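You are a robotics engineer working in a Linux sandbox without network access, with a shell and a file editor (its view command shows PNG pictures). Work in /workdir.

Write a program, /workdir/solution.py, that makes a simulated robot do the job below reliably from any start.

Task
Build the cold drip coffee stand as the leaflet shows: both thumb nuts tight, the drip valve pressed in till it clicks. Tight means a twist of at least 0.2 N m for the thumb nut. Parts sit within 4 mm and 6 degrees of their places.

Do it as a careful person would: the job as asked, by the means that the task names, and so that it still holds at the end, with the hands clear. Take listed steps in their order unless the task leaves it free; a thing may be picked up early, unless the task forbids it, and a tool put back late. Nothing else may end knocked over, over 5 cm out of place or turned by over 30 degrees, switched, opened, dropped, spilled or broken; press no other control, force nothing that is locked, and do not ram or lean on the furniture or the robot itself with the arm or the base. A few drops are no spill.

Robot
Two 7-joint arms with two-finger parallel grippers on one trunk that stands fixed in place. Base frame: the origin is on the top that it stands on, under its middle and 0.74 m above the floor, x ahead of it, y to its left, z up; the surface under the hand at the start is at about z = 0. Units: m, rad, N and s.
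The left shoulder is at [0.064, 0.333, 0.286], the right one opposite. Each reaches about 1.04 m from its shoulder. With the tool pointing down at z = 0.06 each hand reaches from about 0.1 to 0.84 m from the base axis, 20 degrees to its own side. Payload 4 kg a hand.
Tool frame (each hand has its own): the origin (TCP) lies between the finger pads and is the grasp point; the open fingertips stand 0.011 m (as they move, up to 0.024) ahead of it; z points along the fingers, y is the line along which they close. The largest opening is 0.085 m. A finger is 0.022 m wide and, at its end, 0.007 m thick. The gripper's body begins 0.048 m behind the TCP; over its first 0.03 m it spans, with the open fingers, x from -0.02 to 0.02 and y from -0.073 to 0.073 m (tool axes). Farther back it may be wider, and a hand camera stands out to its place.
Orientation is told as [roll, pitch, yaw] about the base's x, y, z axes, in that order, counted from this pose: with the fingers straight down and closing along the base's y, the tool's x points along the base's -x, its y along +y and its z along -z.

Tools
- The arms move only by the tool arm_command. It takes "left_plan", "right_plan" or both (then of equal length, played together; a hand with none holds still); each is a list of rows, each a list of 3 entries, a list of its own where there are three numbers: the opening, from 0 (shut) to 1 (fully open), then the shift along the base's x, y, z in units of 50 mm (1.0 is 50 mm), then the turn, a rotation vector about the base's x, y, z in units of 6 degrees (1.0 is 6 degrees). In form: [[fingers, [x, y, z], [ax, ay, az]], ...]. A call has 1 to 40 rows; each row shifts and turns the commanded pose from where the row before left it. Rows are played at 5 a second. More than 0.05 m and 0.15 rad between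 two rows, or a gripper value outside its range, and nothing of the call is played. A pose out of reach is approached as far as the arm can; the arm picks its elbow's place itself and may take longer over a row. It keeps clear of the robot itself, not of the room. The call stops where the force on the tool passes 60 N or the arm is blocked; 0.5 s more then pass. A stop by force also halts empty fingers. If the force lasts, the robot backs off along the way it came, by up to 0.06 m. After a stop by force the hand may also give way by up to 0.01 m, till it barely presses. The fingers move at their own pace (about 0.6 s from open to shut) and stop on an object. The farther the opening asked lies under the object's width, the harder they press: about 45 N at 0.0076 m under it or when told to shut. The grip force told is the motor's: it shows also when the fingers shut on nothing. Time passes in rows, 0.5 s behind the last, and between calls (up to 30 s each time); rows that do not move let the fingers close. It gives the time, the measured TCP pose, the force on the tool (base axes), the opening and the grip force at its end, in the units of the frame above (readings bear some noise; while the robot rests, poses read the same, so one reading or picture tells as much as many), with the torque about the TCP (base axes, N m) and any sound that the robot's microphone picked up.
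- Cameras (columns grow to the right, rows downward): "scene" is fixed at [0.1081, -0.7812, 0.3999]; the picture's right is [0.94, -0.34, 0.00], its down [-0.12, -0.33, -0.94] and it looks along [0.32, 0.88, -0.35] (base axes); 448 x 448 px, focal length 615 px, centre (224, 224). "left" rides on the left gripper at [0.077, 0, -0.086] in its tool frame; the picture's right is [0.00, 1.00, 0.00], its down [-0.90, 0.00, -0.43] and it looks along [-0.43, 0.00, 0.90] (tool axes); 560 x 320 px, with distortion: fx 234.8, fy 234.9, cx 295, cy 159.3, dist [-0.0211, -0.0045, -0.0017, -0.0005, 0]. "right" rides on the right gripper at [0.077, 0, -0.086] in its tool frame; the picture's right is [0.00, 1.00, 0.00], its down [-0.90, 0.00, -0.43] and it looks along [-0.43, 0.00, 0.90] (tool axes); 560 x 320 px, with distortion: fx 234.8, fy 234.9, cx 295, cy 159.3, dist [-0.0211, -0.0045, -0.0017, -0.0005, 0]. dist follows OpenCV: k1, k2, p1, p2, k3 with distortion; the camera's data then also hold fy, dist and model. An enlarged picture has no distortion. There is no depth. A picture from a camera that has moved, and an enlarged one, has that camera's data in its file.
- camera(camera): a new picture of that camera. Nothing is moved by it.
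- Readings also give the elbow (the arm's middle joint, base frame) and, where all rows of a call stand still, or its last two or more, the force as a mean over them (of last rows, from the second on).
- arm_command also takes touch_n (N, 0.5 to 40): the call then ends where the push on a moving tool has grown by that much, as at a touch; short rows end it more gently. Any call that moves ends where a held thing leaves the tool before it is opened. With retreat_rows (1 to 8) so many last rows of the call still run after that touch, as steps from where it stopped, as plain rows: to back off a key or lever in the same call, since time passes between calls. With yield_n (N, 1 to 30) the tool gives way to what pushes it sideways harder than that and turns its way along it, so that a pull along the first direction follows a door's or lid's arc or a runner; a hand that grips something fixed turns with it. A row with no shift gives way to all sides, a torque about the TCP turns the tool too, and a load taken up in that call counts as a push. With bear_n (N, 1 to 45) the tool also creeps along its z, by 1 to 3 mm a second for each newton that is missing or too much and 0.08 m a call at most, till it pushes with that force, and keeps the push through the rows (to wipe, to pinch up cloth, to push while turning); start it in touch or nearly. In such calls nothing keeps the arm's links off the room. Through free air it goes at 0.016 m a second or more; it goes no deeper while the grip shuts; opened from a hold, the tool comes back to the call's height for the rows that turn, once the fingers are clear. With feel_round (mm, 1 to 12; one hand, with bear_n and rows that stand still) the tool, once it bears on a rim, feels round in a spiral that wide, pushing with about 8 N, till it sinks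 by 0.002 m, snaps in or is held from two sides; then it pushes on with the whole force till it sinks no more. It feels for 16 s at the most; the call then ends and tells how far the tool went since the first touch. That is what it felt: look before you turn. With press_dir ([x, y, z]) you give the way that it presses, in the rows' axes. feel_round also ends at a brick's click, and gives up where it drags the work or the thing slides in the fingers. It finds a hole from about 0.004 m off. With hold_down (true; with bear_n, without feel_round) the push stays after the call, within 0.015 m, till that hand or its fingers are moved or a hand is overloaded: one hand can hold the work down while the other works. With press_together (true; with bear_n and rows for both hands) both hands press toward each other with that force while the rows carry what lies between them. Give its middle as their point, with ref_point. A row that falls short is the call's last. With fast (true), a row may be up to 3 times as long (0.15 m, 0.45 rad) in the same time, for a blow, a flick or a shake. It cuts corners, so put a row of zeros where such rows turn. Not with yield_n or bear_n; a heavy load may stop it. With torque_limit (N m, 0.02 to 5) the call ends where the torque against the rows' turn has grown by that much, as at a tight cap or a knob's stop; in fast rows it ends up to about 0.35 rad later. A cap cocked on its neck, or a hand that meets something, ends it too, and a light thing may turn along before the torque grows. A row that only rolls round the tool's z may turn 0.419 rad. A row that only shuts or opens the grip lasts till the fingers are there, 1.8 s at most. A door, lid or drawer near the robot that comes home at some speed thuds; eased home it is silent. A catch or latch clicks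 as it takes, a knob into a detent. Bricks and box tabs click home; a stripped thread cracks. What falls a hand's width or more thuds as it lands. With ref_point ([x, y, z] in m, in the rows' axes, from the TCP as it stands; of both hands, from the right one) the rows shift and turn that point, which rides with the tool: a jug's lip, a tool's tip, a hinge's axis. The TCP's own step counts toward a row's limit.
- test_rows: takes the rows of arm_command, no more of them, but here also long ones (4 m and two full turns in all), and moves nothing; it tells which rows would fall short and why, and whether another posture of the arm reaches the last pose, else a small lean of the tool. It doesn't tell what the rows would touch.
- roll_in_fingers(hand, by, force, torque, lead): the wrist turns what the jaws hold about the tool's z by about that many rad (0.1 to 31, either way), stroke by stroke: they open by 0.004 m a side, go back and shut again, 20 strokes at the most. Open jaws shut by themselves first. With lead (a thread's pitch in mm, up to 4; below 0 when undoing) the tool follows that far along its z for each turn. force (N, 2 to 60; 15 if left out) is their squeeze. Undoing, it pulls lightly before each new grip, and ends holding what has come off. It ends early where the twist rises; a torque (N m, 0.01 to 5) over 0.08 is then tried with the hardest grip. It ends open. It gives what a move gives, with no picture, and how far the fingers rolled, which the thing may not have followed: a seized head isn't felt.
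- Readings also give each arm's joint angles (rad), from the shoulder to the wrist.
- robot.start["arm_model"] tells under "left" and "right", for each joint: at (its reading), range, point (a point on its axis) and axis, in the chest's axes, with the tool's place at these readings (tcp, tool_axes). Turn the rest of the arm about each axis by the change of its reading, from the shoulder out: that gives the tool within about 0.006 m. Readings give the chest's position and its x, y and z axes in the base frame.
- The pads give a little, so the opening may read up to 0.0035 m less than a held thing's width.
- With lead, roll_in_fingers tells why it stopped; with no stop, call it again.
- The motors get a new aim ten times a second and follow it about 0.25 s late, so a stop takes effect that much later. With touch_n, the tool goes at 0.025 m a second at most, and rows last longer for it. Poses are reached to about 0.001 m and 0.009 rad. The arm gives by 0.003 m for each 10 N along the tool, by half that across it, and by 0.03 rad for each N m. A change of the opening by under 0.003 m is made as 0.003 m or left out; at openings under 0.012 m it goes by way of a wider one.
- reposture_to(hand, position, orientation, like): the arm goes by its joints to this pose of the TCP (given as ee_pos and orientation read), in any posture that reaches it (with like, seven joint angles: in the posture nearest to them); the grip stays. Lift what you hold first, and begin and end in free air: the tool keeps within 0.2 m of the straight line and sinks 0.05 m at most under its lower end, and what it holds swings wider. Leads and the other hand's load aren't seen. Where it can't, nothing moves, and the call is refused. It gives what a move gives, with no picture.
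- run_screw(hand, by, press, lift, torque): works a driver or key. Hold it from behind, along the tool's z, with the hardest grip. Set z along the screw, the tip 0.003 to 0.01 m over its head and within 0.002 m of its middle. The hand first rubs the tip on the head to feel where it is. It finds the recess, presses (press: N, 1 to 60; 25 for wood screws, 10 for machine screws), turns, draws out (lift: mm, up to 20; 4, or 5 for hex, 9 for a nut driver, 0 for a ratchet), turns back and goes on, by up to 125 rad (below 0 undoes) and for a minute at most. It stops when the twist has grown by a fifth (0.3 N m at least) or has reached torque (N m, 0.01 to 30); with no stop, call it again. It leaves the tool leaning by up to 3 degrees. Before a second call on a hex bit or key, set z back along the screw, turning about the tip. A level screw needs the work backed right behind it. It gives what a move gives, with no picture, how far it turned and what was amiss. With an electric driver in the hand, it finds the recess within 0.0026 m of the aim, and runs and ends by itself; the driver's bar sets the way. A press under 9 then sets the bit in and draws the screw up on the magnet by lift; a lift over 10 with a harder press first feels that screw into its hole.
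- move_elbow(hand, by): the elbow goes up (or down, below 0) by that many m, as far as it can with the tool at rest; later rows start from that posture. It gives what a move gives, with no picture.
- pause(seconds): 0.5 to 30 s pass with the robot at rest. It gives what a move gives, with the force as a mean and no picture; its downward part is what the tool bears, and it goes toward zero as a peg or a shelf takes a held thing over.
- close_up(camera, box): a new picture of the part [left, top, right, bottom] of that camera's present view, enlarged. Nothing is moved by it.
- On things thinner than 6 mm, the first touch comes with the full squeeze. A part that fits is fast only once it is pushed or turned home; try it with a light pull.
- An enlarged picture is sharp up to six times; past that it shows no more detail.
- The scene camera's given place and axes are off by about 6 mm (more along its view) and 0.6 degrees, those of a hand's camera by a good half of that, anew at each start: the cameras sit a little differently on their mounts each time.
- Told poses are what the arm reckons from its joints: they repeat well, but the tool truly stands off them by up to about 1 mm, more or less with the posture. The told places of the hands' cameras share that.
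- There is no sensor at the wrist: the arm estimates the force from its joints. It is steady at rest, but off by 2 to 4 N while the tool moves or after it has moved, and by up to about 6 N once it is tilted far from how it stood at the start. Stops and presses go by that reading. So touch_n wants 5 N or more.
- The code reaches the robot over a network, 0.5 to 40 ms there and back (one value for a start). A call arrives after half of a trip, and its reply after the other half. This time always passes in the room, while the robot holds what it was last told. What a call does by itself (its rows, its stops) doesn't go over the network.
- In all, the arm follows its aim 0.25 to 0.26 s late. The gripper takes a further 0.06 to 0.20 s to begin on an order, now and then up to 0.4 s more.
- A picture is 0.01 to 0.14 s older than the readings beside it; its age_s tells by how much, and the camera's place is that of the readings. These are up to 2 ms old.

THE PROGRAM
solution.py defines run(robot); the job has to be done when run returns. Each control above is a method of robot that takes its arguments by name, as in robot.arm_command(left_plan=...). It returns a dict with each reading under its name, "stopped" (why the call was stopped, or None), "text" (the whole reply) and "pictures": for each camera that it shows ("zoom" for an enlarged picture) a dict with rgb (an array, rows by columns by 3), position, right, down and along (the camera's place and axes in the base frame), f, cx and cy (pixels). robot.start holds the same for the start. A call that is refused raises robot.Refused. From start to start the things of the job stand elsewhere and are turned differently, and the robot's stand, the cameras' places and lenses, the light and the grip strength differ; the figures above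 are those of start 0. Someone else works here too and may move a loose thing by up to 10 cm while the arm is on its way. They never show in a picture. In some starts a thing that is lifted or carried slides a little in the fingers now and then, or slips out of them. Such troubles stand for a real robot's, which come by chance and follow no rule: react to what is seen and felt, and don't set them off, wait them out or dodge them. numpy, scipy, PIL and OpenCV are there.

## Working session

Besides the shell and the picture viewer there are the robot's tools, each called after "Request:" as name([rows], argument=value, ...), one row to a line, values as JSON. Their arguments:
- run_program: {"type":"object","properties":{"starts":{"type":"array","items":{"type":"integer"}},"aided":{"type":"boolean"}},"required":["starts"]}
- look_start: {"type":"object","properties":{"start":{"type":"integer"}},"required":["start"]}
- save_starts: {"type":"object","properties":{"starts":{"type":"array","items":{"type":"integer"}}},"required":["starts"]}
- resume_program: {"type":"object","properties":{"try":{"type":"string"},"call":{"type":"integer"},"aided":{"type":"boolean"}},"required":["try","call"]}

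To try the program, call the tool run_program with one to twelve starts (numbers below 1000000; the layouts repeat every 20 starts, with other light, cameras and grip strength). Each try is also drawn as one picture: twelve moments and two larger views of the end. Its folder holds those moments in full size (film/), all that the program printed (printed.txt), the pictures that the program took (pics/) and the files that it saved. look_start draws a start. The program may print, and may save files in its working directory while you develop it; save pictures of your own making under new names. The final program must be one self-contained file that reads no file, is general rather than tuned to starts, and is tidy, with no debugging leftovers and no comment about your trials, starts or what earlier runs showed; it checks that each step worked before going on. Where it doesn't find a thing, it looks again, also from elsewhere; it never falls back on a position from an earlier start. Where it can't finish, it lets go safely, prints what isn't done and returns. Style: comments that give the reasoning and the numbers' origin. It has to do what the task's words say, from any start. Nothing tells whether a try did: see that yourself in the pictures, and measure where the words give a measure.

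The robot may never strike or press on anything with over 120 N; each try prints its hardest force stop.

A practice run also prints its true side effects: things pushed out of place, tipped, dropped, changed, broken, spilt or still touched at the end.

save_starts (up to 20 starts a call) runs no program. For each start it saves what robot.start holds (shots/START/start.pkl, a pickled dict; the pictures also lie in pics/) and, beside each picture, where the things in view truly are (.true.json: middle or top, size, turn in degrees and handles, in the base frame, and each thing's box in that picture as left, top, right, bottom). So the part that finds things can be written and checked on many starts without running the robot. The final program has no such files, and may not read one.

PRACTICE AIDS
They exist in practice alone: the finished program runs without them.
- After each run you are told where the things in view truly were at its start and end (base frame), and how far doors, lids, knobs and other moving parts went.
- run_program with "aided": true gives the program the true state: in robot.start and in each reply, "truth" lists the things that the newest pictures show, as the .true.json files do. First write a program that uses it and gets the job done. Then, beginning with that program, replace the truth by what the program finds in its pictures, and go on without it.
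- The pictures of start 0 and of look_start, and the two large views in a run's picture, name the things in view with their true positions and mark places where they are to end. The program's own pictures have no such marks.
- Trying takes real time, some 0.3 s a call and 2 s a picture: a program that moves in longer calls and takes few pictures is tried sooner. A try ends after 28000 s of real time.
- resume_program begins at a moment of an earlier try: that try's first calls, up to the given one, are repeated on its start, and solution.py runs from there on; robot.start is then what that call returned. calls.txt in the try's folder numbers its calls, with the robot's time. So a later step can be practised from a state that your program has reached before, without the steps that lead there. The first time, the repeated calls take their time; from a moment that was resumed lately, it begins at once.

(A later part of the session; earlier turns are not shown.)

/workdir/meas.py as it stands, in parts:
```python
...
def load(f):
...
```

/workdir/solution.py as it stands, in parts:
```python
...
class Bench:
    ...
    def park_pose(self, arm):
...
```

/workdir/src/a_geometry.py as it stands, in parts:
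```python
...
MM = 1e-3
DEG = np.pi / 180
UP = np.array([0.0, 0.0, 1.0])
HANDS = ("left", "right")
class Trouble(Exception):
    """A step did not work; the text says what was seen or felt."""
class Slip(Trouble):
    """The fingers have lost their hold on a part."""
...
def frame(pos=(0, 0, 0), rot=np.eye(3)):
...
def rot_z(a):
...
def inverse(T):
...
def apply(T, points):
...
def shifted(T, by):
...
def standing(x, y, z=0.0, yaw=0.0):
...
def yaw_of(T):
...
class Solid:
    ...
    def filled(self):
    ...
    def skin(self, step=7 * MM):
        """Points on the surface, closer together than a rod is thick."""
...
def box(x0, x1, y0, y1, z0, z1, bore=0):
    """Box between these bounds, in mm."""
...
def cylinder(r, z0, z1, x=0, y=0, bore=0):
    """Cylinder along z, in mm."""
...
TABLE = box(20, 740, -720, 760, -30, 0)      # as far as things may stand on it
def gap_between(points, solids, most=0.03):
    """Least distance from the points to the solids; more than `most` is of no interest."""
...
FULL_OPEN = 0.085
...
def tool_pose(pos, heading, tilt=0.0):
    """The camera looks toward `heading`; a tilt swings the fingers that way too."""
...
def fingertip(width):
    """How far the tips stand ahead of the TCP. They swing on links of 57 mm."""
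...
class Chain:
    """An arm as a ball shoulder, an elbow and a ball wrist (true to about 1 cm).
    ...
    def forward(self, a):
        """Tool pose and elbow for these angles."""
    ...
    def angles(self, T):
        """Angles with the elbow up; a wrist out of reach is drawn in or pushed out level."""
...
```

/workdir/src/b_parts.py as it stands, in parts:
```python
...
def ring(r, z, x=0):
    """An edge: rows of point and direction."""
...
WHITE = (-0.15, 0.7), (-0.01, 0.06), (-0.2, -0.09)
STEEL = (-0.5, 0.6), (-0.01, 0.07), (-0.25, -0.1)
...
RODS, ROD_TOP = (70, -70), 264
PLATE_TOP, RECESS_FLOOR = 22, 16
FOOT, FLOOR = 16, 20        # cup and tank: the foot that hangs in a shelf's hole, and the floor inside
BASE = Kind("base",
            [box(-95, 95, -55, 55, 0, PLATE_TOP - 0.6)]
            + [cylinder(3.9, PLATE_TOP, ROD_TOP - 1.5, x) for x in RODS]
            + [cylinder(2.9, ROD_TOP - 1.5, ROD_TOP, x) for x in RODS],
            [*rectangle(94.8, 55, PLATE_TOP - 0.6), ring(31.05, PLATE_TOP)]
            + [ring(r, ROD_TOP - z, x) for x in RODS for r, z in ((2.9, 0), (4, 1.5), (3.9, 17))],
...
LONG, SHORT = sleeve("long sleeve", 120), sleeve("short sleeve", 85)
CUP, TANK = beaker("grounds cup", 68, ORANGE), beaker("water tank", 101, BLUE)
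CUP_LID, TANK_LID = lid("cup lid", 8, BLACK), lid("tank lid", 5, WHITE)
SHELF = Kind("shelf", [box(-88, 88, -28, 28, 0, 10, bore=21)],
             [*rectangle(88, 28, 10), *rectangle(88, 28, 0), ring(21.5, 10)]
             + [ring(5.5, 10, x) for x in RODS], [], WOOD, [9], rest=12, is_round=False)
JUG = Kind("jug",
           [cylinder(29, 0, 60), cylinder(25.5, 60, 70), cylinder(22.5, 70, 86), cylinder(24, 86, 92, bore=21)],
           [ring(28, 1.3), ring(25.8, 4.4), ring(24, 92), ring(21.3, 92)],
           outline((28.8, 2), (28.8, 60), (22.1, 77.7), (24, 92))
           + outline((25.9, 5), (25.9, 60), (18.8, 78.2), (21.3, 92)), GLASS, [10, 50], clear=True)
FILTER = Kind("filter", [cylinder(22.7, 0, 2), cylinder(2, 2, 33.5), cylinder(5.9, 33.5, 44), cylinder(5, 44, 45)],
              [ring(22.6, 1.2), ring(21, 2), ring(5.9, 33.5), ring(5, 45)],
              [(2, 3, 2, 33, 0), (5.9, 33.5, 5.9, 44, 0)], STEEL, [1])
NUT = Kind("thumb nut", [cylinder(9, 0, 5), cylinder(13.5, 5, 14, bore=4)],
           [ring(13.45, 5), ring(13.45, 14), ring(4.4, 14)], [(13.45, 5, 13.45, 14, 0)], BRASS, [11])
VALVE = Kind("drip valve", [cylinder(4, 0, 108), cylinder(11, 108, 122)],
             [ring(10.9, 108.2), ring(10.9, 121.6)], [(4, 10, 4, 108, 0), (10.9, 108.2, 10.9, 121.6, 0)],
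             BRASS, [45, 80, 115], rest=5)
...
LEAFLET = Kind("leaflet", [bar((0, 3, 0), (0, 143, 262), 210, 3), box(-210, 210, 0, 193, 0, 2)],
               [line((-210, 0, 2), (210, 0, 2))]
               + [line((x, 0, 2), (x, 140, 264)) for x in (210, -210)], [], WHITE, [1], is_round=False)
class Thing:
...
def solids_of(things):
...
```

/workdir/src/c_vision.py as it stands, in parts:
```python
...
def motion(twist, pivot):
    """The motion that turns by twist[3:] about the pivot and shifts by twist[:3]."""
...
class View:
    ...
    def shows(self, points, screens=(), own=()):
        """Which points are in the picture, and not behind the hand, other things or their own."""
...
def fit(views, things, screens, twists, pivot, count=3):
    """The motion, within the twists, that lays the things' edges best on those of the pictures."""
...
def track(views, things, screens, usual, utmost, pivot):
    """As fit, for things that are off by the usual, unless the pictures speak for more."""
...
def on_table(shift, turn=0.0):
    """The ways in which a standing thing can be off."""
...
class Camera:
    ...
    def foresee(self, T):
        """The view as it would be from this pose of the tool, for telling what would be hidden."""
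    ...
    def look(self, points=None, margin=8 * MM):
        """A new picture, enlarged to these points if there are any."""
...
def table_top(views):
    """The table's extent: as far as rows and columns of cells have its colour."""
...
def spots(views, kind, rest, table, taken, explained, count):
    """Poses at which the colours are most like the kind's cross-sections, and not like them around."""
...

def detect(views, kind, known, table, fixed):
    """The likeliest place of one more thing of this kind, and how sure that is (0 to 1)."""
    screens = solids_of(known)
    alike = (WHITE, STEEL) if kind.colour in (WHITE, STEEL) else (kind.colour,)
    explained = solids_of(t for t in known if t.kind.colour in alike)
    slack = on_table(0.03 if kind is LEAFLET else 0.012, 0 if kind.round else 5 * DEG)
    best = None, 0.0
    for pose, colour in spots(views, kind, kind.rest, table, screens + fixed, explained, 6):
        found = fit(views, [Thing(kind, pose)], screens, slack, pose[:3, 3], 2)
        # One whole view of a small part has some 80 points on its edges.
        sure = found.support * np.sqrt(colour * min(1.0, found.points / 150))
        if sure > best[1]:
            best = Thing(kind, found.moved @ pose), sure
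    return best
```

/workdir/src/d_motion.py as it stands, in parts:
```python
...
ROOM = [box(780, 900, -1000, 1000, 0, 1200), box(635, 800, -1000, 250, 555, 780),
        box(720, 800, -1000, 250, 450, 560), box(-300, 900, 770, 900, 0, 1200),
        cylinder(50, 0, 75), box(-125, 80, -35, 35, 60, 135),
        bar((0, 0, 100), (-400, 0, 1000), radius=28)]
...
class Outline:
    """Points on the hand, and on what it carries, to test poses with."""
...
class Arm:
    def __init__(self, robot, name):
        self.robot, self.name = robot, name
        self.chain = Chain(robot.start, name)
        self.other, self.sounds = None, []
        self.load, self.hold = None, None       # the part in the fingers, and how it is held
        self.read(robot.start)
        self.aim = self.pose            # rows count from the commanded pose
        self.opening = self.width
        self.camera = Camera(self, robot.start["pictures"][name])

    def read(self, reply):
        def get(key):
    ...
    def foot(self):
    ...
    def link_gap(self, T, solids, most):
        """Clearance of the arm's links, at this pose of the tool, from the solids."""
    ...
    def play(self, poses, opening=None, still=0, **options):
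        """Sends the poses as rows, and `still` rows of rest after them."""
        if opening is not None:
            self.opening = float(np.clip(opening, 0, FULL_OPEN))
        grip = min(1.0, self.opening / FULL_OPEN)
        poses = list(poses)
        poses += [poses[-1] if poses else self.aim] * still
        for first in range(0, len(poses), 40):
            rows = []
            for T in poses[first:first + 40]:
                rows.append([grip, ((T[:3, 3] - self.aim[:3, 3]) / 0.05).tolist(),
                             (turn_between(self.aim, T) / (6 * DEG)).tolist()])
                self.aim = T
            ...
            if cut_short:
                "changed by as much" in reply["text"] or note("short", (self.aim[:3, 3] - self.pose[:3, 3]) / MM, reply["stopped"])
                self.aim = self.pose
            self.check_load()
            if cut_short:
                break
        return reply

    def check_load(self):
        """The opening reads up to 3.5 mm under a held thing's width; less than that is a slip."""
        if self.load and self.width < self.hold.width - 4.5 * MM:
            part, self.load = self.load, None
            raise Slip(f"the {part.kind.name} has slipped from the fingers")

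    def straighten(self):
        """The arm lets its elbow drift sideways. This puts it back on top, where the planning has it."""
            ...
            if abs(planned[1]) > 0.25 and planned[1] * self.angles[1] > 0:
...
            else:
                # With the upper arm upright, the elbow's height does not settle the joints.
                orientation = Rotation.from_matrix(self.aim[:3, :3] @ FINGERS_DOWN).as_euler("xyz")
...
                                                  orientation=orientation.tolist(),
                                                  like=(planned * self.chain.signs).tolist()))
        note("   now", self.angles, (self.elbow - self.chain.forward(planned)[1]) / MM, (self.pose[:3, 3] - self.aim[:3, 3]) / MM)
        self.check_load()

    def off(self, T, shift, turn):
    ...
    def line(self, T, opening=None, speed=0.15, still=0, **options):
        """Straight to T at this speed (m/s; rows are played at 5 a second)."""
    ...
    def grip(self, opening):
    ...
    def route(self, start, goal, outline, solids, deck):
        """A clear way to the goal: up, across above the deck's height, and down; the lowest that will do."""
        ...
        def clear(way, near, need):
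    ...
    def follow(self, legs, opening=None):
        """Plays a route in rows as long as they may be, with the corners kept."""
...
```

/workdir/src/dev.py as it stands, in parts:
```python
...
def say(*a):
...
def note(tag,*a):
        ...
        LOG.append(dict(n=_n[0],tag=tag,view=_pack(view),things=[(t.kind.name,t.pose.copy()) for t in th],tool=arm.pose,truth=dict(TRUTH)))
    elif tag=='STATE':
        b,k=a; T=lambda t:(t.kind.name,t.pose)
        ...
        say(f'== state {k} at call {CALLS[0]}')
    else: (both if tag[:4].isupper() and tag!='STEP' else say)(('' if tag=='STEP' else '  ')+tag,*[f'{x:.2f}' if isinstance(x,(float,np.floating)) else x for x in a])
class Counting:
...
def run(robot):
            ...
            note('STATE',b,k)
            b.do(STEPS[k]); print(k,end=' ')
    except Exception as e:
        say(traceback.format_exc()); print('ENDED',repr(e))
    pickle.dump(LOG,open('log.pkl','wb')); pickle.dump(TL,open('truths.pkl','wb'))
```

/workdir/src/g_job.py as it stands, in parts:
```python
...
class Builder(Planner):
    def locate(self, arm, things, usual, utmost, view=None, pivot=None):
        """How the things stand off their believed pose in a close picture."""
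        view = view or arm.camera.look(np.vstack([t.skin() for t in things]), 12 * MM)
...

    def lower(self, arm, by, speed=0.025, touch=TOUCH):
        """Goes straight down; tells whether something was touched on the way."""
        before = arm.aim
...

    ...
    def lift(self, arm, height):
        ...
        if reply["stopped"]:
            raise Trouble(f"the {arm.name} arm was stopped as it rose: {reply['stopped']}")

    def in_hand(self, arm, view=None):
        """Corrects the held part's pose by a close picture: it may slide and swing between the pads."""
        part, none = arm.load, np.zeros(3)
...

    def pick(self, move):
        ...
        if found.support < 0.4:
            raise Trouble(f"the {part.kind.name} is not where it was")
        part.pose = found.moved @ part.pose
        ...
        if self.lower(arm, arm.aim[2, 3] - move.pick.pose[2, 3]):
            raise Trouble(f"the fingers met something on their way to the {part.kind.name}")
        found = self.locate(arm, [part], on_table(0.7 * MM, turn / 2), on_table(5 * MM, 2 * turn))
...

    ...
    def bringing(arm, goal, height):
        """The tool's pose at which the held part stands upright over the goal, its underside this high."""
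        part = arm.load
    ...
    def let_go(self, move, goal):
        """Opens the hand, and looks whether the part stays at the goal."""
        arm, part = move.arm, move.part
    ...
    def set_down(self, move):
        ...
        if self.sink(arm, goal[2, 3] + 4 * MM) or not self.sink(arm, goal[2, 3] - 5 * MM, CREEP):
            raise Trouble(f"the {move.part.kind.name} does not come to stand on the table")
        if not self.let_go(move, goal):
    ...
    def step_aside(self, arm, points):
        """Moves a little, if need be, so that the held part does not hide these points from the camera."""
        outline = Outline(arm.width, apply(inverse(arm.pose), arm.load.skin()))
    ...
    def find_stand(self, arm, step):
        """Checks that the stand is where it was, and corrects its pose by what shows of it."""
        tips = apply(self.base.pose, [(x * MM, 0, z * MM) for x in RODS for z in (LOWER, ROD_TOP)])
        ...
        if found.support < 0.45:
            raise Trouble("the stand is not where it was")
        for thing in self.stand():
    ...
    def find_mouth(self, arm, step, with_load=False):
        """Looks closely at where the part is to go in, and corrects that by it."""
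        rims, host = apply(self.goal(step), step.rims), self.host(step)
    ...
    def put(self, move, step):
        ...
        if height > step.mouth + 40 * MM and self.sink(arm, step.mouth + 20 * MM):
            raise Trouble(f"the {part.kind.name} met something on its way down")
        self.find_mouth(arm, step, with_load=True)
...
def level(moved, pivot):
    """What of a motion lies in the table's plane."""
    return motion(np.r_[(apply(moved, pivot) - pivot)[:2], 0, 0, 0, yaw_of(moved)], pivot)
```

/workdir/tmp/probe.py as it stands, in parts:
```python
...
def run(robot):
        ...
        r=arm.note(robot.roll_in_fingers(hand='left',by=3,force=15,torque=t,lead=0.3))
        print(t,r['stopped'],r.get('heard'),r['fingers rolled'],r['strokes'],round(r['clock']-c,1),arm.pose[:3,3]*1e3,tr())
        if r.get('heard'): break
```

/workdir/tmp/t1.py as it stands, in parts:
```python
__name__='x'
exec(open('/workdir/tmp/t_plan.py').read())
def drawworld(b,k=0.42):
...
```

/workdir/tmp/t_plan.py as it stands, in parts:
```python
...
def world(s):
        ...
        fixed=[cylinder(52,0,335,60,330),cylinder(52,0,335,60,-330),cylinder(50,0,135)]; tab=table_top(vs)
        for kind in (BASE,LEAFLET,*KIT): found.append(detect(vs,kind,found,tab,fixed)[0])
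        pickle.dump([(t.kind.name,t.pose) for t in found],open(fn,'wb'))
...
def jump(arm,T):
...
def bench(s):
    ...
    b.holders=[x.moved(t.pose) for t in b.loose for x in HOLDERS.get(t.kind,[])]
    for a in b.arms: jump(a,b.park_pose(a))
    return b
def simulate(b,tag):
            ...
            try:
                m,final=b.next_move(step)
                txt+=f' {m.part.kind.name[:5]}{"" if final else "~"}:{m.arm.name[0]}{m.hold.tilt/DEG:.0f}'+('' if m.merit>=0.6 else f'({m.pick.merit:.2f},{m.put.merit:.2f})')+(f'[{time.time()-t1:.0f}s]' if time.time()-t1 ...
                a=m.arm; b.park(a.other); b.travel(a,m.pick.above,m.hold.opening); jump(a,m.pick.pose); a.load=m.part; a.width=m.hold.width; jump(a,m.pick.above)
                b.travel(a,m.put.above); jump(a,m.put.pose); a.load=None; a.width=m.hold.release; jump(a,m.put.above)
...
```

```bash
cd /workdir && python3 - <<'E'
p='src/d_motion.py'; s=open(p).read()
s=s.replace('''        self.chain = Chain(robot.start, name)
''','''        self.chain = Chain(robot.start, name)
        self.side = 1 if name == "left" else -1
        self.home = tool_pose((0.37, self.side * 0.62, 0.40), -self.side * 90 * DEG)     # out of the other's way
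''')
s=s.replace('''            self.check_load()
            if cut_short:''','''            self.check_load(reply)
            if cut_short:''')
s=s.replace('''    def check_load(self):
        """The opening reads up to 3.5 mm under a held thing's width; less than that is a slip."""
        if self.load and self.width < self.hold.width - 4.5 * MM:
''','''    def check_load(self, reply):
        """The opening reads up to 3.5 mm under a held thing's width; less than that is a slip."""
        if self.load and (self.width < self.hold.width - 4.5 * MM or "left the tool" in str(reply["stopped"])):
''')
s=s.replace('''                self.read(self.robot.move_elbow(hand=self.name, by=0.3))
''','''                reply = self.robot.move_elbow(hand=self.name, by=0.3)
''')
s=s.replace('''                self.read(self.robot.reposture_to(hand=self.name, position=self.aim[:3, 3].tolist(),
                                                  orientation=orientation.tolist(),
                                                  like=(planned * self.chain.signs).tolist()))
        note("   now", self.angles, (self.elbow - self.chain.forward(planned)[1]) / MM, (self.pose[:3, 3] - self.aim[:3, 3]) / MM)
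        self.check_load()
''','''                reply = self.robot.reposture_to(hand=self.name, position=self.aim[:3, 3].tolist(),
                                                orientation=orientation.tolist(),
                                                like=(planned * self.chain.signs).tolist())
            if self.read(reply)["stopped"]:
                self.aim = self.pose
            note("   now", self.angles, (self.elbow - self.chain.forward(planned)[1]) / MM, (self.pose[:3, 3] - self.aim[:3, 3]) / MM)
            self.check_load(reply)
''')
s=s.replace('''                "changed by as much" in reply["text"] or note("short"''','''                note("short"''')
open(p,'w').write(s)
E
cat > src/e_plan.py <<'E'


# ----------------------------------------------------------------------------
# Choosing how to hold a part
# ----------------------------------------------------------------------------

DECK = 0.14         # nothing that stands loose on the table is higher


class Hold:
    """The tool's pose in a part's frame, and the openings with which the fingers come, hold and leave.

    A hold that is not `final` only serves to move the part on the table.
    """

    def __init__(self, grip, opening, width, release, final):
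        self.grip, self.final = grip, final
        self.opening, self.width, self.release = opening, width, release

    def tool(self, pose, spin):
        return pose @ frame(rot=rot_z(spin)) @ self.grip

    def slid_to(self, grip):
        return Hold(grip, self.opening, self.width, self.release, self.final)


def holds(width, height, depth, tilts, asides=(0,), spare=20, loose=10, final=True):
    """Holds at these tilts, in mm and degrees.

    The pads meet the part `width` apart, at `height` on its axis (or aside of that toward the
    camera), `depth` behind the fingertips. They come `spare` wider and leave `loose` wider.
    """
    found = []
    for tilt, aside in itertools.product(tilts, asides):
        T = tool_pose((-aside * MM, 0, height * MM), 0, tilt * DEG)
        T = shifted(T, (depth * MM - fingertip(width * MM)) * T[:3, 2])
        found.append(Hold(T, (width + spare) * MM, width * MM, (width + loose) * MM, final))
    return found


# In the order of preference. A long sleeve is held aslant, so that the rod passes the palm;
# the tips stay above a lid's flange, since that comes to bear.
HOLDS = {
    LONG: holds(19, 104, 14, (45, 55, 38, -65, -75)),
    SHORT: holds(19, 69, 14, (45, 35, 55, 20, -65)),
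    JUG: holds(58, 45, 9, (0, 20, -20, 35, -35, 50, -50), spare=16, loose=7),
    SHELF: (holds(56, 6, 4.5, (0, 10, -10, 20, -20, 30, -30), (0, 20, -20), spare=14)
            + holds(56, 6, 4.5, (0,), (45, -45, 70, -70), spare=14, final=False)
            + holds(56, 6, 0.5, (20, -20), (0, 45, -45, 70, -70), spare=14, final=False)
            + holds(56, 6, -2.5, (35, -35), (0, 45, -45, 70, -70), spare=14, final=False)),
    CUP: holds(55, 55, 10, (0, 15, -15, 30, -30, 45, -45)),
    FILTER: holds(12, 40, 4, (0,), loose=3.5) + holds(12, 39, 6, (25, -25, 40, -40), final=False),
    CUP_LID: holds(55, 11.5, 3, (0, 15, -15, 28, -28)) + holds(55, 11.5, 1, (42, -42), final=False),
    NUT: holds(27, 10, 6, (0,)) + holds(27, 10.5, 2.5, (20, -20, 30, -30, 40, -40), final=False),
    TANK: holds(55, 86, 11, (0, 15, -15, 30, -30, 45, -45)),
    VALVE: holds(22, 115, 6, (20, -20, 35, -35, 50, -50, 0)),
}
HOLDS[TANK_LID] = HOLDS[CUP_LID]


class Stance:
    """A pose of the tool at a part, the pose straight above from which it comes, and how roomy it is."""

    def __init__(self, pose, above, merit):
        self.pose, self.above, self.merit = pose, above, merit


def clearance(arm, T, outline, fingers, part, solids):
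    """Least gap of the hand from the solids. The fingers may be at the part, and just above what it stands on."""
    tips = apply(T, fingers)
    lowest = tips[:, 2].min()
    if lowest < 1 * MM:
        return 0.0
    beside = [s for s in solids if s.high[2] > lowest - 0.3 * MM
              and np.linalg.norm(s.pose[:2, 3] - part.pose[:2, 3]) > 3 * MM]
    gap = gap_between(tips, beside)
    gap = gap_between(apply(T, outline.body), solids, gap)
    # The hand is true to the part that it holds, so that 4 mm from it are as good as 12 from others.
    gap = min(gap, 3 * gap_between(apply(T, outline.body), part.solids()))
    return arm.link_gap(T, solids, arm.gap(T, outline, [], gap)) if gap > 0 else gap


def best_stance(arm, hold, part, solids, lift, opening, better_than):
    """The heading with most room, if the hand comes down on the part by `lift` or more. Merit 1 is ample."""
    outline = Outline(opening)
    fingers = np.vstack([outline.fingers, Outline(hold.width).fingers])
    loaded = Outline(hold.width, apply(inverse(hold.grip), part.kind.skin))
    options = []
    for spin in np.arange(0, 360, 10 if part.kind.round else 180) * DEG:
        T = hold.tool(part.pose, spin)
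        rise = max(lift, DECK + 5 * MM - apply(T, outline.points)[:, 2].min())
        way = [shifted(T, UP * z) for z in np.linspace(0, rise, int(rise / 0.05) + 2)]
        slack = min(arm.slack(way[k]) for k in (0, len(way) // 2, -1))
        options.append((slack, way))
    best = None
    for slack, way in sorted(options, key=lambda option: -option[0]):
        merit = min(1.0, slack / 0.2)
        for T in way:
            if merit > better_than:
                merit = min(merit, clearance(arm, T, outline, fingers, part, solids) / (12 * MM))
        if merit > better_than and arm.route(arm.home, way[-1], loaded, solids, DECK):
            best, better_than = Stance(way[0], way[-1], merit), merit
    return best
E
cat > src/f_task.py <<'E'


# ----------------------------------------------------------------------------
# The table: what stands where, and getting about over it
# ----------------------------------------------------------------------------

KIT = (SHELF, SHELF, LONG, LONG, SHORT, SHORT, TANK, CUP, NUT, NUT, VALVE, CUP_LID, TANK_LID, FILTER, JUG)
# What a part rests in as the kit is laid out, in the part's own frame; these stay where they are.
HOLDERS = {LONG: [cylinder(32, -10, 0), cylinder(4, 0, 20)], SHELF: [box(-51, 51, -45, 45, -12, 0)],
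           VALVE: [cylinder(40, -5, 27)]}
HOLDERS[SHORT] = HOLDERS[LONG]
SURE = 0.27         # a thing that is there scores well above this, and a look-alike well below


def viewpoint(arm, target, distance, heading, tilt):
    """The tool's pose that shows the target in the middle of what the fingers leave free."""
    T = tool_pose((0, 0, 0), heading, tilt)
    ray = tool_pose((0, 0, 0), heading, tilt + 10 * DEG)[:3, 2]
    return shifted(T, target - distance * ray - apply(T, arm.camera.mount[:3, 3]))


class Bench:
    def __init__(self, robot):
        self.robot = robot
        self.arms = [Arm(robot, name) for name in HANDS]
        self.arms[0].other, self.arms[1].other = self.arms[::-1]
        self.base, self.leaflet, self.table = None, None, TABLE
        self.loose, self.fitted, self.holders = [], [], []
        # The height that things of unknown place may have: at first, that of the rods.
        self.deck = (ROD_TOP + 12) * MM

    def stand(self):
        return [self.base] + self.fitted

    def top(self):
        return max(s.high[2] for s in solids_of(self.stand()))

    def things(self):
        return [t for t in (self.base, self.leaflet) if t] + self.fitted + self.loose

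    def solids(self, *without):
        return solids_of(t for t in self.things() if t not in without) + self.holders

    def travel(self, arm, goal, opening=None):
        """Takes the tool, and what it holds, to the goal through free air."""
        width = arm.width if opening is None else max(opening, arm.width)
        outline = Outline(min(width, FULL_OPEN), arm.load and apply(inverse(arm.pose), arm.load.skin()))
        for _ in range(4):
            legs = (arm.route(arm.aim, goal, outline, self.solids(arm.load), self.deck)
                    or arm.route(arm.aim, arm.home, outline, self.solids(arm.load), self.deck))
            if legs is None:
                break
            reply = arm.follow(legs, opening)
            if reply["stopped"]:
                raise Trouble(f"the {arm.name} arm was stopped on its way: {reply['stopped']}")
            arm.straighten()
            if not arm.off(goal, 3 * MM, 0.03):
                return
        raise Trouble(f"the {arm.name} arm finds no way")

    def park(self, arm):
        if arm.off(arm.home, 0.02, 0.2):
            self.travel(arm, arm.home)

    def views_from(self, arm, poses, points=None):
        """Pictures from those of the poses at which the open hand has room."""
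        self.park(arm.other)
        outline, views = Outline(FULL_OPEN), []
        for T in poses:
            if (arm.slack(T) > 0.05 and arm.gap(T, outline, self.solids()) > 0.02
                    and arm.route(arm.aim, T, outline, self.solids(), self.deck)):
                self.travel(arm, T, FULL_OPEN)
                views.append(arm.camera.look(points, 15 * MM))
        return views

    def sweeps(self):
        """For each free hand four views of its half of the table, from other places each time."""
        height = max(0.38, self.deck + 0.05)
        for dx, dy, turn in ((0, 0, 90), (0.07, -0.06, 130), (-0.04, 0.08, 50)):
            seen = {}
            for arm in self.arms:
                poses = [tool_pose((x + dx, arm.side * (y + dy) + 0.02, height), -arm.side * turn * DEG, -8 * DEG)
                         for x, y in ((0.24, 0.50), (0.46, 0.46), (0.46, 0.18), (0.24, 0.12))]
                seen[arm] = [] if arm.load else self.views_from(arm, poses)
            yield seen

    def calibrate(self, arm):
        """Looks at the base from above on four sides and aslant from two; failing that, from between these."""
        middle, views = self.base.pose[:3, 3] + UP * 0.13, []
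        sights = [(k * 90, -12, 0.33) for k in range(4)] + [(90, 28, 0.40), (270, 28, 0.40)]
        for heading in yaw_of(self.base.pose) + np.array([0, 45 * DEG]):
            poses = [viewpoint(arm, middle, distance, heading + turn * DEG, tilt * DEG)
                     for turn, tilt, distance in sights]
            views += self.views_from(arm, sorted(poses, key=lambda T: arm.chain.angles(T)[6]), self.base.skin())
            if arm.camera.calibrate(views, self.base, []):
                return
        raise Trouble(f"the {arm.name} camera does not make out the base")

    def seek(self, views, kind, known, rests, riders=()):
        """One more thing of this kind, if the views leave no doubt about it."""
        fixed = [arm.foot() for arm in self.arms] + ROOM
        thing, sure = max((detect(views, kind, rest, known, self.table, fixed, riders) for rest in rests),
                          key=lambda found: found[1])
        note("detect", kind.name, thing and thing.pose[:3, 3] / MM, sure)
        return thing if sure > SURE else None

    def identify(self, views, kinds, known):
        """Things of these kinds, in their holders or on the table, and the kinds that were not found."""
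        found, missing = [], []
        for kind in kinds:
            thing = self.seek(views, kind, known + found, {kind.rest, 0.0})
            if thing:
                found.append(thing)
            else:
                missing.append(kind)
        return found, missing

    def survey(self):
        """Finds the base, calibrates the cameras on it, and finds all else."""
        for arm in sorted(self.arms, key=lambda arm: -abs(arm.pose[1, 3])):
            arm.straighten()
            self.park(arm)
        seen, missing = {arm: [] for arm in self.arms}, [BASE]
        for sweep in self.sweeps():
            for arm in self.arms:
                seen[arm] += sweep[arm]
            views = sum(seen.values(), [])
            if not self.base:
                self.table = table_top(views)
                self.base = self.seek(views, BASE, [], [0.0])
                for arm in self.arms[::-1] if self.base else []:
                    self.calibrate(arm)
                    for view in seen[arm]:
                        view.pose = view.pose @ arm.camera.error
            if self.base:
                found, missing = self.identify(views, (LEAFLET, *KIT), [self.base])
            if not missing:
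                self.leaflet, *self.loose = found
                self.holders = [s.moved(t.pose) for t in self.loose if t.pose[2, 3] > 0
                                for s in HOLDERS.get(t.kind, [])]
                self.deck = DECK
                return
        raise Trouble(f"the {missing[0].name} is nowhere to be seen")

    def follow_stand(self, views):
        """Finds the stand, even if it has been moved; tells whether it is seen."""
        stand, middle = self.stand(), self.base.pose[:3, 3]
        others = [t for t in self.things() if t not in stand]
        found = fit(views, stand, solids_of(others), on_table(10 * MM, 3 * DEG), middle)
        moved = found.moved
        if found.support < 0.45:
            riders = [Thing(t.kind, inverse(self.base.pose) @ t.pose) for t in self.fitted]
            base = self.seek(views, BASE, others, [0.0], riders)
            if not base:
                return False
            moved = base.pose @ inverse(self.base.pose)
        for thing in stand:
            thing.pose = moved @ thing.pose
        return True

    def review(self):
        """Looks the table over for things that have been moved; with a hand full, only for the stand."""
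        self.deck, views, missing = self.top() + 12 * MM, [], [BASE]
        for sweep in self.sweeps():
            views += sum(sweep.values(), [])
            if not self.follow_stand(views):
                continue
            found, missing = self.loose, []
            if not any(arm.load for arm in self.arms):
                kinds = sorted((t.kind for t in self.loose), key=KIT.index)
                found, missing = self.identify(views, kinds, self.stand() + [self.leaflet])
            if not missing:
                self.loose, self.deck = found, DECK
                return
        raise Trouble(f"the {missing[0].name} is nowhere to be seen")
E
python3 - <<'E'
p='/workdir/src/c_vision.py'; s=open(p).read()
s=s[:s.index("def detect(")]+'''def detect(views, kind, rest, known, table, fixed, riders=()):
    """The likeliest place of one more thing of this kind, and how sure that is (0 to 1).

    `riders` are things that it carries, with their poses in its frame.
    """
    screens = solids_of(known)
    alike = (WHITE, STEEL) if kind.colour in (WHITE, STEEL) else (kind.colour,)
    explained = solids_of(t for t in known if t.kind.colour in alike)
    slack = on_table(0.03 if kind is LEAFLET else 0.012, 0 if kind.round else 5 * DEG)
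    best = None, 0.0
    for spot, colour in spots(views, kind, rest, table, screens + fixed, explained, 6):
        for pose in [spot] + [spot @ frame(rot=rot_z(np.pi))] * bool(riders):
            things = [Thing(kind, pose)] + [Thing(t.kind, pose @ t.pose) for t in riders]
            found = fit(views, things, screens, slack, pose[:3, 3], 2)
            # One whole view of a small part has some 80 points on its edges.
            sure = found.support * np.sqrt(colour * min(1.0, found.points / 150))
            if sure > best[1]:
                best = Thing(kind, found.moved @ pose), sure
    return best
'''
open(p,'w').write(s)
E
cat > src/g_steps.py <<'E'


# ----------------------------------------------------------------------------
# The leaflet's steps, and which hand does them how
# ----------------------------------------------------------------------------

class Step:
    """A part's place, in mm: `x` along the base and its underside at `z`.

    It goes into, or over, a rim of this radius that a part of the kind `into` has at the height
    `mouth`. It comes to bear `proud` above its place, if it is to be screwed or pressed home.
    """

    def __init__(self, kind, x, z, into, mouth, radius, proud=0):
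        self.kind, self.into, self.mouth = kind, into, mouth * MM
        self.place, self.bears = frame((x * MM, 0, z * MM)), (z + proud) * MM
        self.rims = np.vstack([ring(radius, mouth - z, at)[:, :3] for at in (RODS if kind is SHELF else [0])])


LOWER = PLATE_TOP + 120 + 10        # the shelves' upper faces: sleeve and shelf on what is below
UPPER = LOWER + 85 + 10
CUP_TOP, TANK_TOP = LOWER - FOOT + 68, UPPER - FOOT + 101

STEPS = [*(Step(LONG, x, PLATE_TOP, BASE, ROD_TOP, 4) for x in RODS),
         Step(JUG, 0, RECESS_FLOOR, BASE, PLATE_TOP, 31),
         Step(SHELF, 0, LOWER - 10, BASE, ROD_TOP, 4),
         Step(CUP, 0, LOWER - FOOT, SHELF, LOWER, 21.5),
         Step(FILTER, 0, LOWER - FOOT + FLOOR, CUP, CUP_TOP, 25),
         Step(CUP_LID, 0, CUP_TOP - 7, CUP, CUP_TOP, 25),
         *(Step(SHORT, x, LOWER, BASE, ROD_TOP, 4) for x in RODS),
         Step(SHELF, 0, UPPER - 10, BASE, ROD_TOP, 4),
         *(Step(NUT, x, UPPER, BASE, ROD_TOP, 4, proud=6.2) for x in RODS),
         Step(TANK, 0, UPPER - FOOT, SHELF, UPPER, 21.5),
         Step(TANK_LID, 0, TANK_TOP - 7, TANK, TANK_TOP, 25),
         Step(VALVE, 0, UPPER - FOOT + 4, TANK_LID, TANK_TOP + 8, 8, proud=1.4)]


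class Move:
    """One hand taking one part from one stance to another; a final move ends on the stand."""

    def __init__(self, arm, hold, part, goal, pick, put, final):
        self.arm, self.hold, self.part, self.goal = arm, hold, part, goal
        self.pick, self.put, self.final = pick, put, final
        self.merit = min(pick.merit, put.merit)


class Planner(Bench):
    def host(self, step):
        return [t for t in self.stand() if t.kind is step.into][-1]

    def goal(self, step):
        """Where the part is to stand. What it goes into has play of its own."""
        goal = self.base.pose @ step.place
        if step.into is not BASE:
            goal[:2, 3] = self.host(step).pose[:2, 3]
        return goal

    @staticmethod
    @contextlib.contextmanager
    def parked(arm):
        """Lets the arm count as parked while the other's moves are planned."""
        kept = arm.pose, arm.elbow
        arm.pose, arm.elbow = arm.home, arm.chain.forward(arm.chain.angles(arm.home))[1]
        yield
        arm.pose, arm.elbow = kept

    def plan(self, parts, goal, final, least=0.1, without=()):
        """The roomiest way to bring one of the parts to the goal; the first with enough room will do."""
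        kind, best = parts[0].kind, None
        lift = self.top() + 0.025 - goal[2, 3] if final else 0.04
        carriers = [arm for arm in self.arms if arm.load in parts]
        for hold in [arm.hold for arm in carriers] or HOLDS[kind]:
            for part in parts if hold.final or not final else []:
                solids = self.solids(part, *without)
                for arm in carriers or sorted(self.arms, key=lambda arm: -arm.side * (part.pose[1, 3] - 0.03)):
                    with self.parked(arm.other):
                        pick = (Stance(arm.aim, arm.aim, 1.0) if carriers
                                else best_stance(arm, hold, part, solids, 0.04, hold.opening, least))
                        put = pick and best_stance(arm, hold, Thing(kind, goal), solids, lift, hold.release, least)
                    if put:
                        best = Move(arm, hold, part, goal, pick, put, final)
                        least = best.merit
            if least >= 0.75:
                break
        return best

    def free_spots(self, part):
        """Poses on the table with room round them, those that both arms reach best first."""
        points = np.mgrid[0.2:0.6:0.02, -0.36:0.44:0.02, 0.005:0.006].reshape(3, -1).T
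        solids = self.solids(part) + ROOM
        room = np.min([np.minimum(s.filled().distance(points), s.filled().distance(points + UP * 0.06))
                       for s in solids], axis=0) - part.kind.radius
        merit = np.minimum(room, 0.06) - 0.15 * np.linalg.norm(points[:, :2] - [0.38, 0.03], axis=1)
        merit[(room < 0.02) | (np.linalg.norm(points - part.pose[:3, 3], axis=1) < 0.05)] = -np.inf
        while merit.max() > -np.inf:
            point = points[merit.argmax()]
            merit[np.linalg.norm(points - point, axis=1) < 0.07] = -np.inf
            for yaw in (0,) if part.kind.round else (0, 90, 45, 135):
                yield standing(*point[:2], 0, yaw * DEG)

    def plan_aside(self, part):
        """A move to any free spot."""
        moves = (self.plan([part], spot, False) for spot in itertools.islice(self.free_spots(part), 16))
        return next(filter(None, moves), None)

    def plan_relay(self, parts, goal, least):
        """A move to a spot on the table, from which the part can be taken on to the goal."""
        best = None
        for part in parts:
            for spot in itertools.islice(self.free_spots(part), 16):
                onward = self.plan([Thing(part.kind, spot)], goal, True, least, [part])
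                move = onward and self.plan([part], spot, False, least)
                if move:
                    best, least = move, min(move.merit, onward.merit)
                    if least >= 0.5:
                        return best
        return best

    def make_way(self, parts, goal):
        """A move that takes away the part that stands nearest to these, or to their goal."""
        places = np.array([T[:2, 3] for T in [goal] + [t.pose for t in parts]])
        others = sorted((t for t in self.loose if t not in parts),
                        key=lambda t: np.linalg.norm(places - t.pose[:2, 3], axis=1).min())
        return next(filter(None, map(self.plan_aside, others[:3])), None)

    def next_move(self, step):
        """The move that does the step, or else one that leads toward it."""
        held = [arm.load for arm in self.arms if arm.load]
        parts, goal = held or [t for t in self.loose if t.kind is step.kind], self.goal(step)
        move = None
        if parts[0].kind is step.kind:
            move = self.plan(parts, goal, True)
            if not move or move.merit < 0.25:
                move = self.plan_relay(parts, goal, 1.5 * move.merit if move else 0.1) or move
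        move = move or (self.plan_aside(held[0]) if held else self.make_way(parts, goal))
        if not move:
            raise Trouble(f"no hand finds room to fit the {step.kind.name}")
        return move
E
cat > src/h_job.py <<'E'


# ----------------------------------------------------------------------------
# Picking up and setting down
# ----------------------------------------------------------------------------

TOUCH = 7.0         # N: well over the 2 to 4 N by which the force reading wanders
CREEP = 0.0075      # m/s: a stop comes 0.25 s late, that is 2 mm or 6 N at this speed
# The hand is not quite where it is told, nor quite so turned.
ARM_ERROR = np.diag([0.8 * MM, 0.8 * MM, 0.4 * MM, 0.1 * DEG, 0.1 * DEG, 0.3 * DEG])


def level(moved, pivot):
    """What of a motion lies in the table's plane."""
    return motion(np.r_[(apply(moved, pivot) - pivot)[:2], 0, 0, 0, yaw_of(moved)], pivot)


def seen(kind, found):
    """Whether a fit bears the thing out. The edges of glass are about half as clear as others."""
    return found.support > (0.3 if kind.clear else 0.45)


class Handler(Planner):
    def locate(self, arm, things, usual, utmost, view=None, pivot=None):
        """How the things stand off their believed pose in a close picture."""
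        view = view or arm.camera.look(np.vstack([t.skin() for t in things]), 12 * MM)
        screens = solids_of(t for t in self.things() if t not in things)
        found = track([view], things, screens, usual, utmost, things[0].pose[:3, 3] if pivot is None else pivot)
        note("locate", things[0].kind.name, found, view, things, screens, arm, pivot)
        return found

    @staticmethod
    def lower(arm, by, speed=0.025):
        """Goes straight down; tells whether something was touched on the way."""
        before = arm.aim
        reply = arm.line(shifted(arm.aim, -UP * by), speed=speed, touch_n=TOUCH, still=1)
        if reply["stopped"]:
            arm.aim = shifted(before, UP * (arm.pose[2, 3] - before[2, 3]))
        note("lower", by / MM, bool(reply["stopped"]), (arm.pose[:3, 3] - before[:3, 3]) / MM, arm.force)
        return bool(reply["stopped"])

    def descend(self, arm, height, speed=0.025):
        """Lowers the tool to this height, or until it bears. Tells if it does.

        The force is only estimated, so a touch counts when a second try gets no further.
        """
        for _ in range(4):
            before = arm.pose[2, 3]
            if not self.lower(arm, before - height, speed):
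                return False
            if before - arm.pose[2, 3] < 1.2 * MM:
                break
            speed = CREEP
        return True

    def sink(self, arm, height, speed=0.025):
        """As descend, for the held part's underside."""
        return self.descend(arm, height + arm.pose[2, 3] - arm.load.pose[2, 3], speed)

    @staticmethod
    def lift(arm, height):
        reply = arm.line(shifted(arm.aim, UP * max(0, height - arm.aim[2, 3])), speed=0.1, still=1)
        if reply["stopped"]:
            raise Trouble(f"the {arm.name} arm was stopped as it rose: {reply['stopped']}")

    def in_hand(self, arm, view=None):
        """Corrects the held part's pose by a close picture: it may slide and swing between the pads."""
        part, none = arm.load, np.zeros(3)
        x, y, z = arm.pose[:3, :3].T
        ways = np.array([np.r_[x * MM, none], np.r_[z * MM, none], np.r_[none, y * 0.7 * DEG]])
        across = np.r_[0.4 * MM * y, none]
        for reach in (9, 20):
            found = self.locate(arm, [part], np.vstack([0.6 * ways, across]), np.vstack([reach * ways, across]),
                                view, arm.pose[:3, 3] + 0.012 * z)
            if seen(part.kind, found):
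                part.pose = found.moved @ part.pose
                arm.hold = arm.hold.slid_to(inverse(part.pose) @ arm.pose)
                return
            view = None
        arm.load = None
        raise Slip(f"the {part.kind.name} does not sit in the fingers as it should")

    def sight(self, arm, part, usual, utmost):
        """Corrects a standing part's pose, and tells by how much. More than 5 mm calls for a new plan."""
        turn = (not part.kind.round) * DEG / MM
        found = self.locate(arm, [part], on_table(usual, usual * turn * 0.7), on_table(utmost, utmost * turn * 0.4))
        if not seen(part.kind, found) or np.linalg.norm((found.moved @ part.pose - part.pose)[:3, 3]) > 5 * MM:
            raise Trouble(f"the {part.kind.name} is not where it was")
        part.pose = found.moved @ part.pose
        return found.moved

    def pick(self, move):
        arm, hold, part = move.arm, move.hold, move.part
        self.travel(arm, move.pick.above, hold.opening)
        arm.line(self.sight(arm, part, 1.5 * MM, 10 * MM) @ move.pick.above)
        if self.descend(arm, move.pick.pose[2, 3]):
            raise Trouble(f"the fingers met something on their way to the {part.kind.name}")
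        self.sight(arm, part, 0.7 * MM, 5 * MM)
        arm.grip(0.0)
        note("grip", arm.width / MM, arm.force)
        if abs(arm.width - hold.width) > 4 * MM:
            arm.grip(hold.opening)
            raise Trouble(f"the fingers did not shut on the {part.kind.name}")
        # The pads have drawn it to their middle, and square to them.
        y = arm.pose[:3, 1]
        part.pose = shifted(part.pose, y * (y @ (arm.pose[:3, 3] - part.pose[:3, 3])))
        if not part.kind.round:
            turn = (np.arctan2(y[1], y[0]) - yaw_of(part.pose)) % np.pi - np.pi / 2
            part.pose = part.pose @ frame(rot=rot_z(turn))
        arm.load, arm.hold = part, hold
        self.lift(arm, move.pick.above[2, 3])
        self.in_hand(arm)

    @staticmethod
    def bringing(arm, goal, height):
        """The tool's pose at which the held part stands upright over the goal, its underside this high."""
        part = arm.load
        yaw = yaw_of(part.pose)
        if not part.kind.round:
            yaw += (yaw_of(goal) - yaw + np.pi / 2) % np.pi - np.pi / 2
        return standing(*goal[:2, 3], height, yaw) @ inverse(part.pose) @ arm.pose

    def let_go(self, move, goal):
        """Opens the hand, and looks whether the part stays at the goal."""
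        arm, part = move.arm, move.part
        arm.load = None
        arm.line(shifted(arm.aim, UP * (arm.pose[2, 3] - arm.aim[2, 3])))       # takes the push off
        arm.grip(move.hold.release)
        part.pose = standing(*goal[:3, 3], yaw_of(part.pose if part.kind.round else goal))
        found = self.locate(arm, [part], np.eye(6)[:3] * 0.7 * MM, np.eye(6)[:3] * 5 * MM)
        off = (found.moved @ part.pose - part.pose)[:3, 3]
        if not seen(part.kind, found) or np.linalg.norm(off) > 4 * MM:
            raise Trouble(f"the {part.kind.name} does not stay where it was put")
        part.pose = shifted(part.pose, off * [1, 1, 0])

    def set_down(self, move):
        arm, goal = move.arm, move.goal
        self.travel(arm, move.put.above)
        self.in_hand(arm)
        arm.line(self.bringing(arm, goal, arm.load.pose[2, 3]))
        if not self.sink(arm, 4 * MM):
            self.sink(arm, -5 * MM, CREEP)
        self.in_hand(arm)
        if abs(arm.load.pose[2, 3]) > 3 * MM:
            raise Trouble(f"the {move.part.kind.name} does not come to stand on the table")
        self.let_go(move, goal)
        self.lift(arm, move.put.above[2, 3])

    def withdraw(self, move):
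        """After a trouble: takes the hand straight up, out of what it is at."""
        arm = move.arm
        stance = min(move.pick, move.put, key=lambda s: np.linalg.norm((s.pose - arm.pose)[:2, 3]))
        if not arm.load and arm.opening == 0:
            arm.grip(0.0)
            if arm.width > 3 * MM:
                stance = self.shed(move)
            arm.grip(move.hold.opening if stance is move.pick else move.hold.release)
        self.lift(arm, stance.above[2, 3])

    def shed(self, move):
        """Sets down a part that has slipped and still hangs in the fingers, who knows how."""
        arm, part, stance = move.arm, move.part, move.pick
        if np.linalg.norm((stance.pose - arm.pose)[:2, 3]) > 0.02:
            # It hangs lower than it was held, by its own height at the most.
            arm.load, arm.hold = part, Hold(move.hold.grip, move.hold.opening, arm.width, move.hold.opening, False)
            part.pose = arm.pose @ inverse(arm.hold.grip)
            aside = self.plan_aside(part)
            if not aside:
                raise Trouble(f"there is no room to set the {part.kind.name} down")
            part.pose = shifted(part.pose, -UP * part.kind.height / 2)
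            self.lift(arm, arm.aim[2, 3] + part.kind.height / 2)
            self.travel(arm, shifted(aside.put.above, UP * part.kind.height / 2))
            arm.load, stance = None, aside.put
        self.descend(arm, stance.pose[2, 3])
        return stance


# ----------------------------------------------------------------------------
# Building the stand
# ----------------------------------------------------------------------------

PITCH = 1.25        # mm: the rods are M8
# Where a part is tried, in mm from where the pictures have its place. It has 1 to 2 mm of play.
TRIES = [(0, 0), (0, 0), (1.2, 0), (-1.2, 0), (0, 1.2), (0, -1.2)]


class Builder(Handler):
    def step_aside(self, arm, points):
        """Moves a little, if need be, so that the held part does not hide these points from the camera."""
        outline = Outline(arm.width, apply(inverse(arm.pose), arm.load.skin()))
        side = arm.pose[:3, 1]
        ahead = np.cross(side, UP)
        points = np.vstack([points + UP * 2 * MM, points + 5 * MM * ahead])
        options = []
        for x, y, z in itertools.product((0, 0.03, 0.06), (0, 0.055, -0.055), (0, 0.03)):
            shift = x * ahead + y * side + z * UP
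            T = shifted(arm.aim, shift)
            if arm.slack(T) > 0.03 and arm.gap(T, outline, self.solids(arm.load)) > 12 * MM:
                hiding = Thing(arm.load.kind, shifted(arm.load.pose, shift)).solids()
                shown = arm.camera.foresee(T).shows(points, hiding).mean()
                options.append((shown - 2 * np.linalg.norm(shift), tuple(shift)))
        shift = np.array(max(options, default=(0, (0, 0, 0)))[1])
        if shift.any():
            arm.line(shifted(arm.aim, shift), still=1)

    def find_stand(self, arm, step):
        """Checks that the stand is where it was, and corrects its pose by what shows of it."""
        tips = apply(self.base.pose, [(x * MM, 0, z * MM) for x in RODS for z in (LOWER, ROD_TOP)])
        points = np.vstack([tips, apply(self.goal(step), step.rims)])
        view, middle = arm.camera.look(points, 15 * MM), points.mean(0)
        found = self.locate(arm, self.stand(), ARM_ERROR, on_table(10 * MM, 3 * DEG), view, middle)
        if not seen(BASE, found):
            raise Trouble("the stand is not where it was")
        for thing in self.stand():
            thing.pose = level(found.moved, middle) @ thing.pose

    def find_mouth(self, arm, step, with_load=False):
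        """Looks closely at where the part is to go in, and corrects that by it."""
        rims, host = apply(self.goal(step), step.rims), self.host(step)
        points = [rims + UP * 5 * MM, rims - UP * 22 * MM] + [arm.load.skin()] * with_load
        view, middle = arm.camera.look(np.vstack(points), 12 * MM), rims.mean(0)
        if with_load:
            self.in_hand(arm, view)
        found = self.locate(arm, [host], ARM_ERROR, on_table(4 * MM, (step.kind is SHELF) * DEG), view, middle)
        if seen(host.kind, found) and found.points >= 25:
            for thing in self.stand() if host is self.base else [host]:
                thing.pose = level(found.moved, middle) @ thing.pose

    def insert(self, arm, step):
        """Brings the held part down through the mouth. Where it bears too early, it is raised and tried again."""
        part = arm.load
        for offset in TRIES:
            self.find_mouth(arm, step, with_load=True)
            goal = shifted(self.goal(step), np.r_[offset, 0] * MM)
            arm.line(self.bringing(arm, goal, step.mouth + 4 * MM), speed=0.03, still=1)
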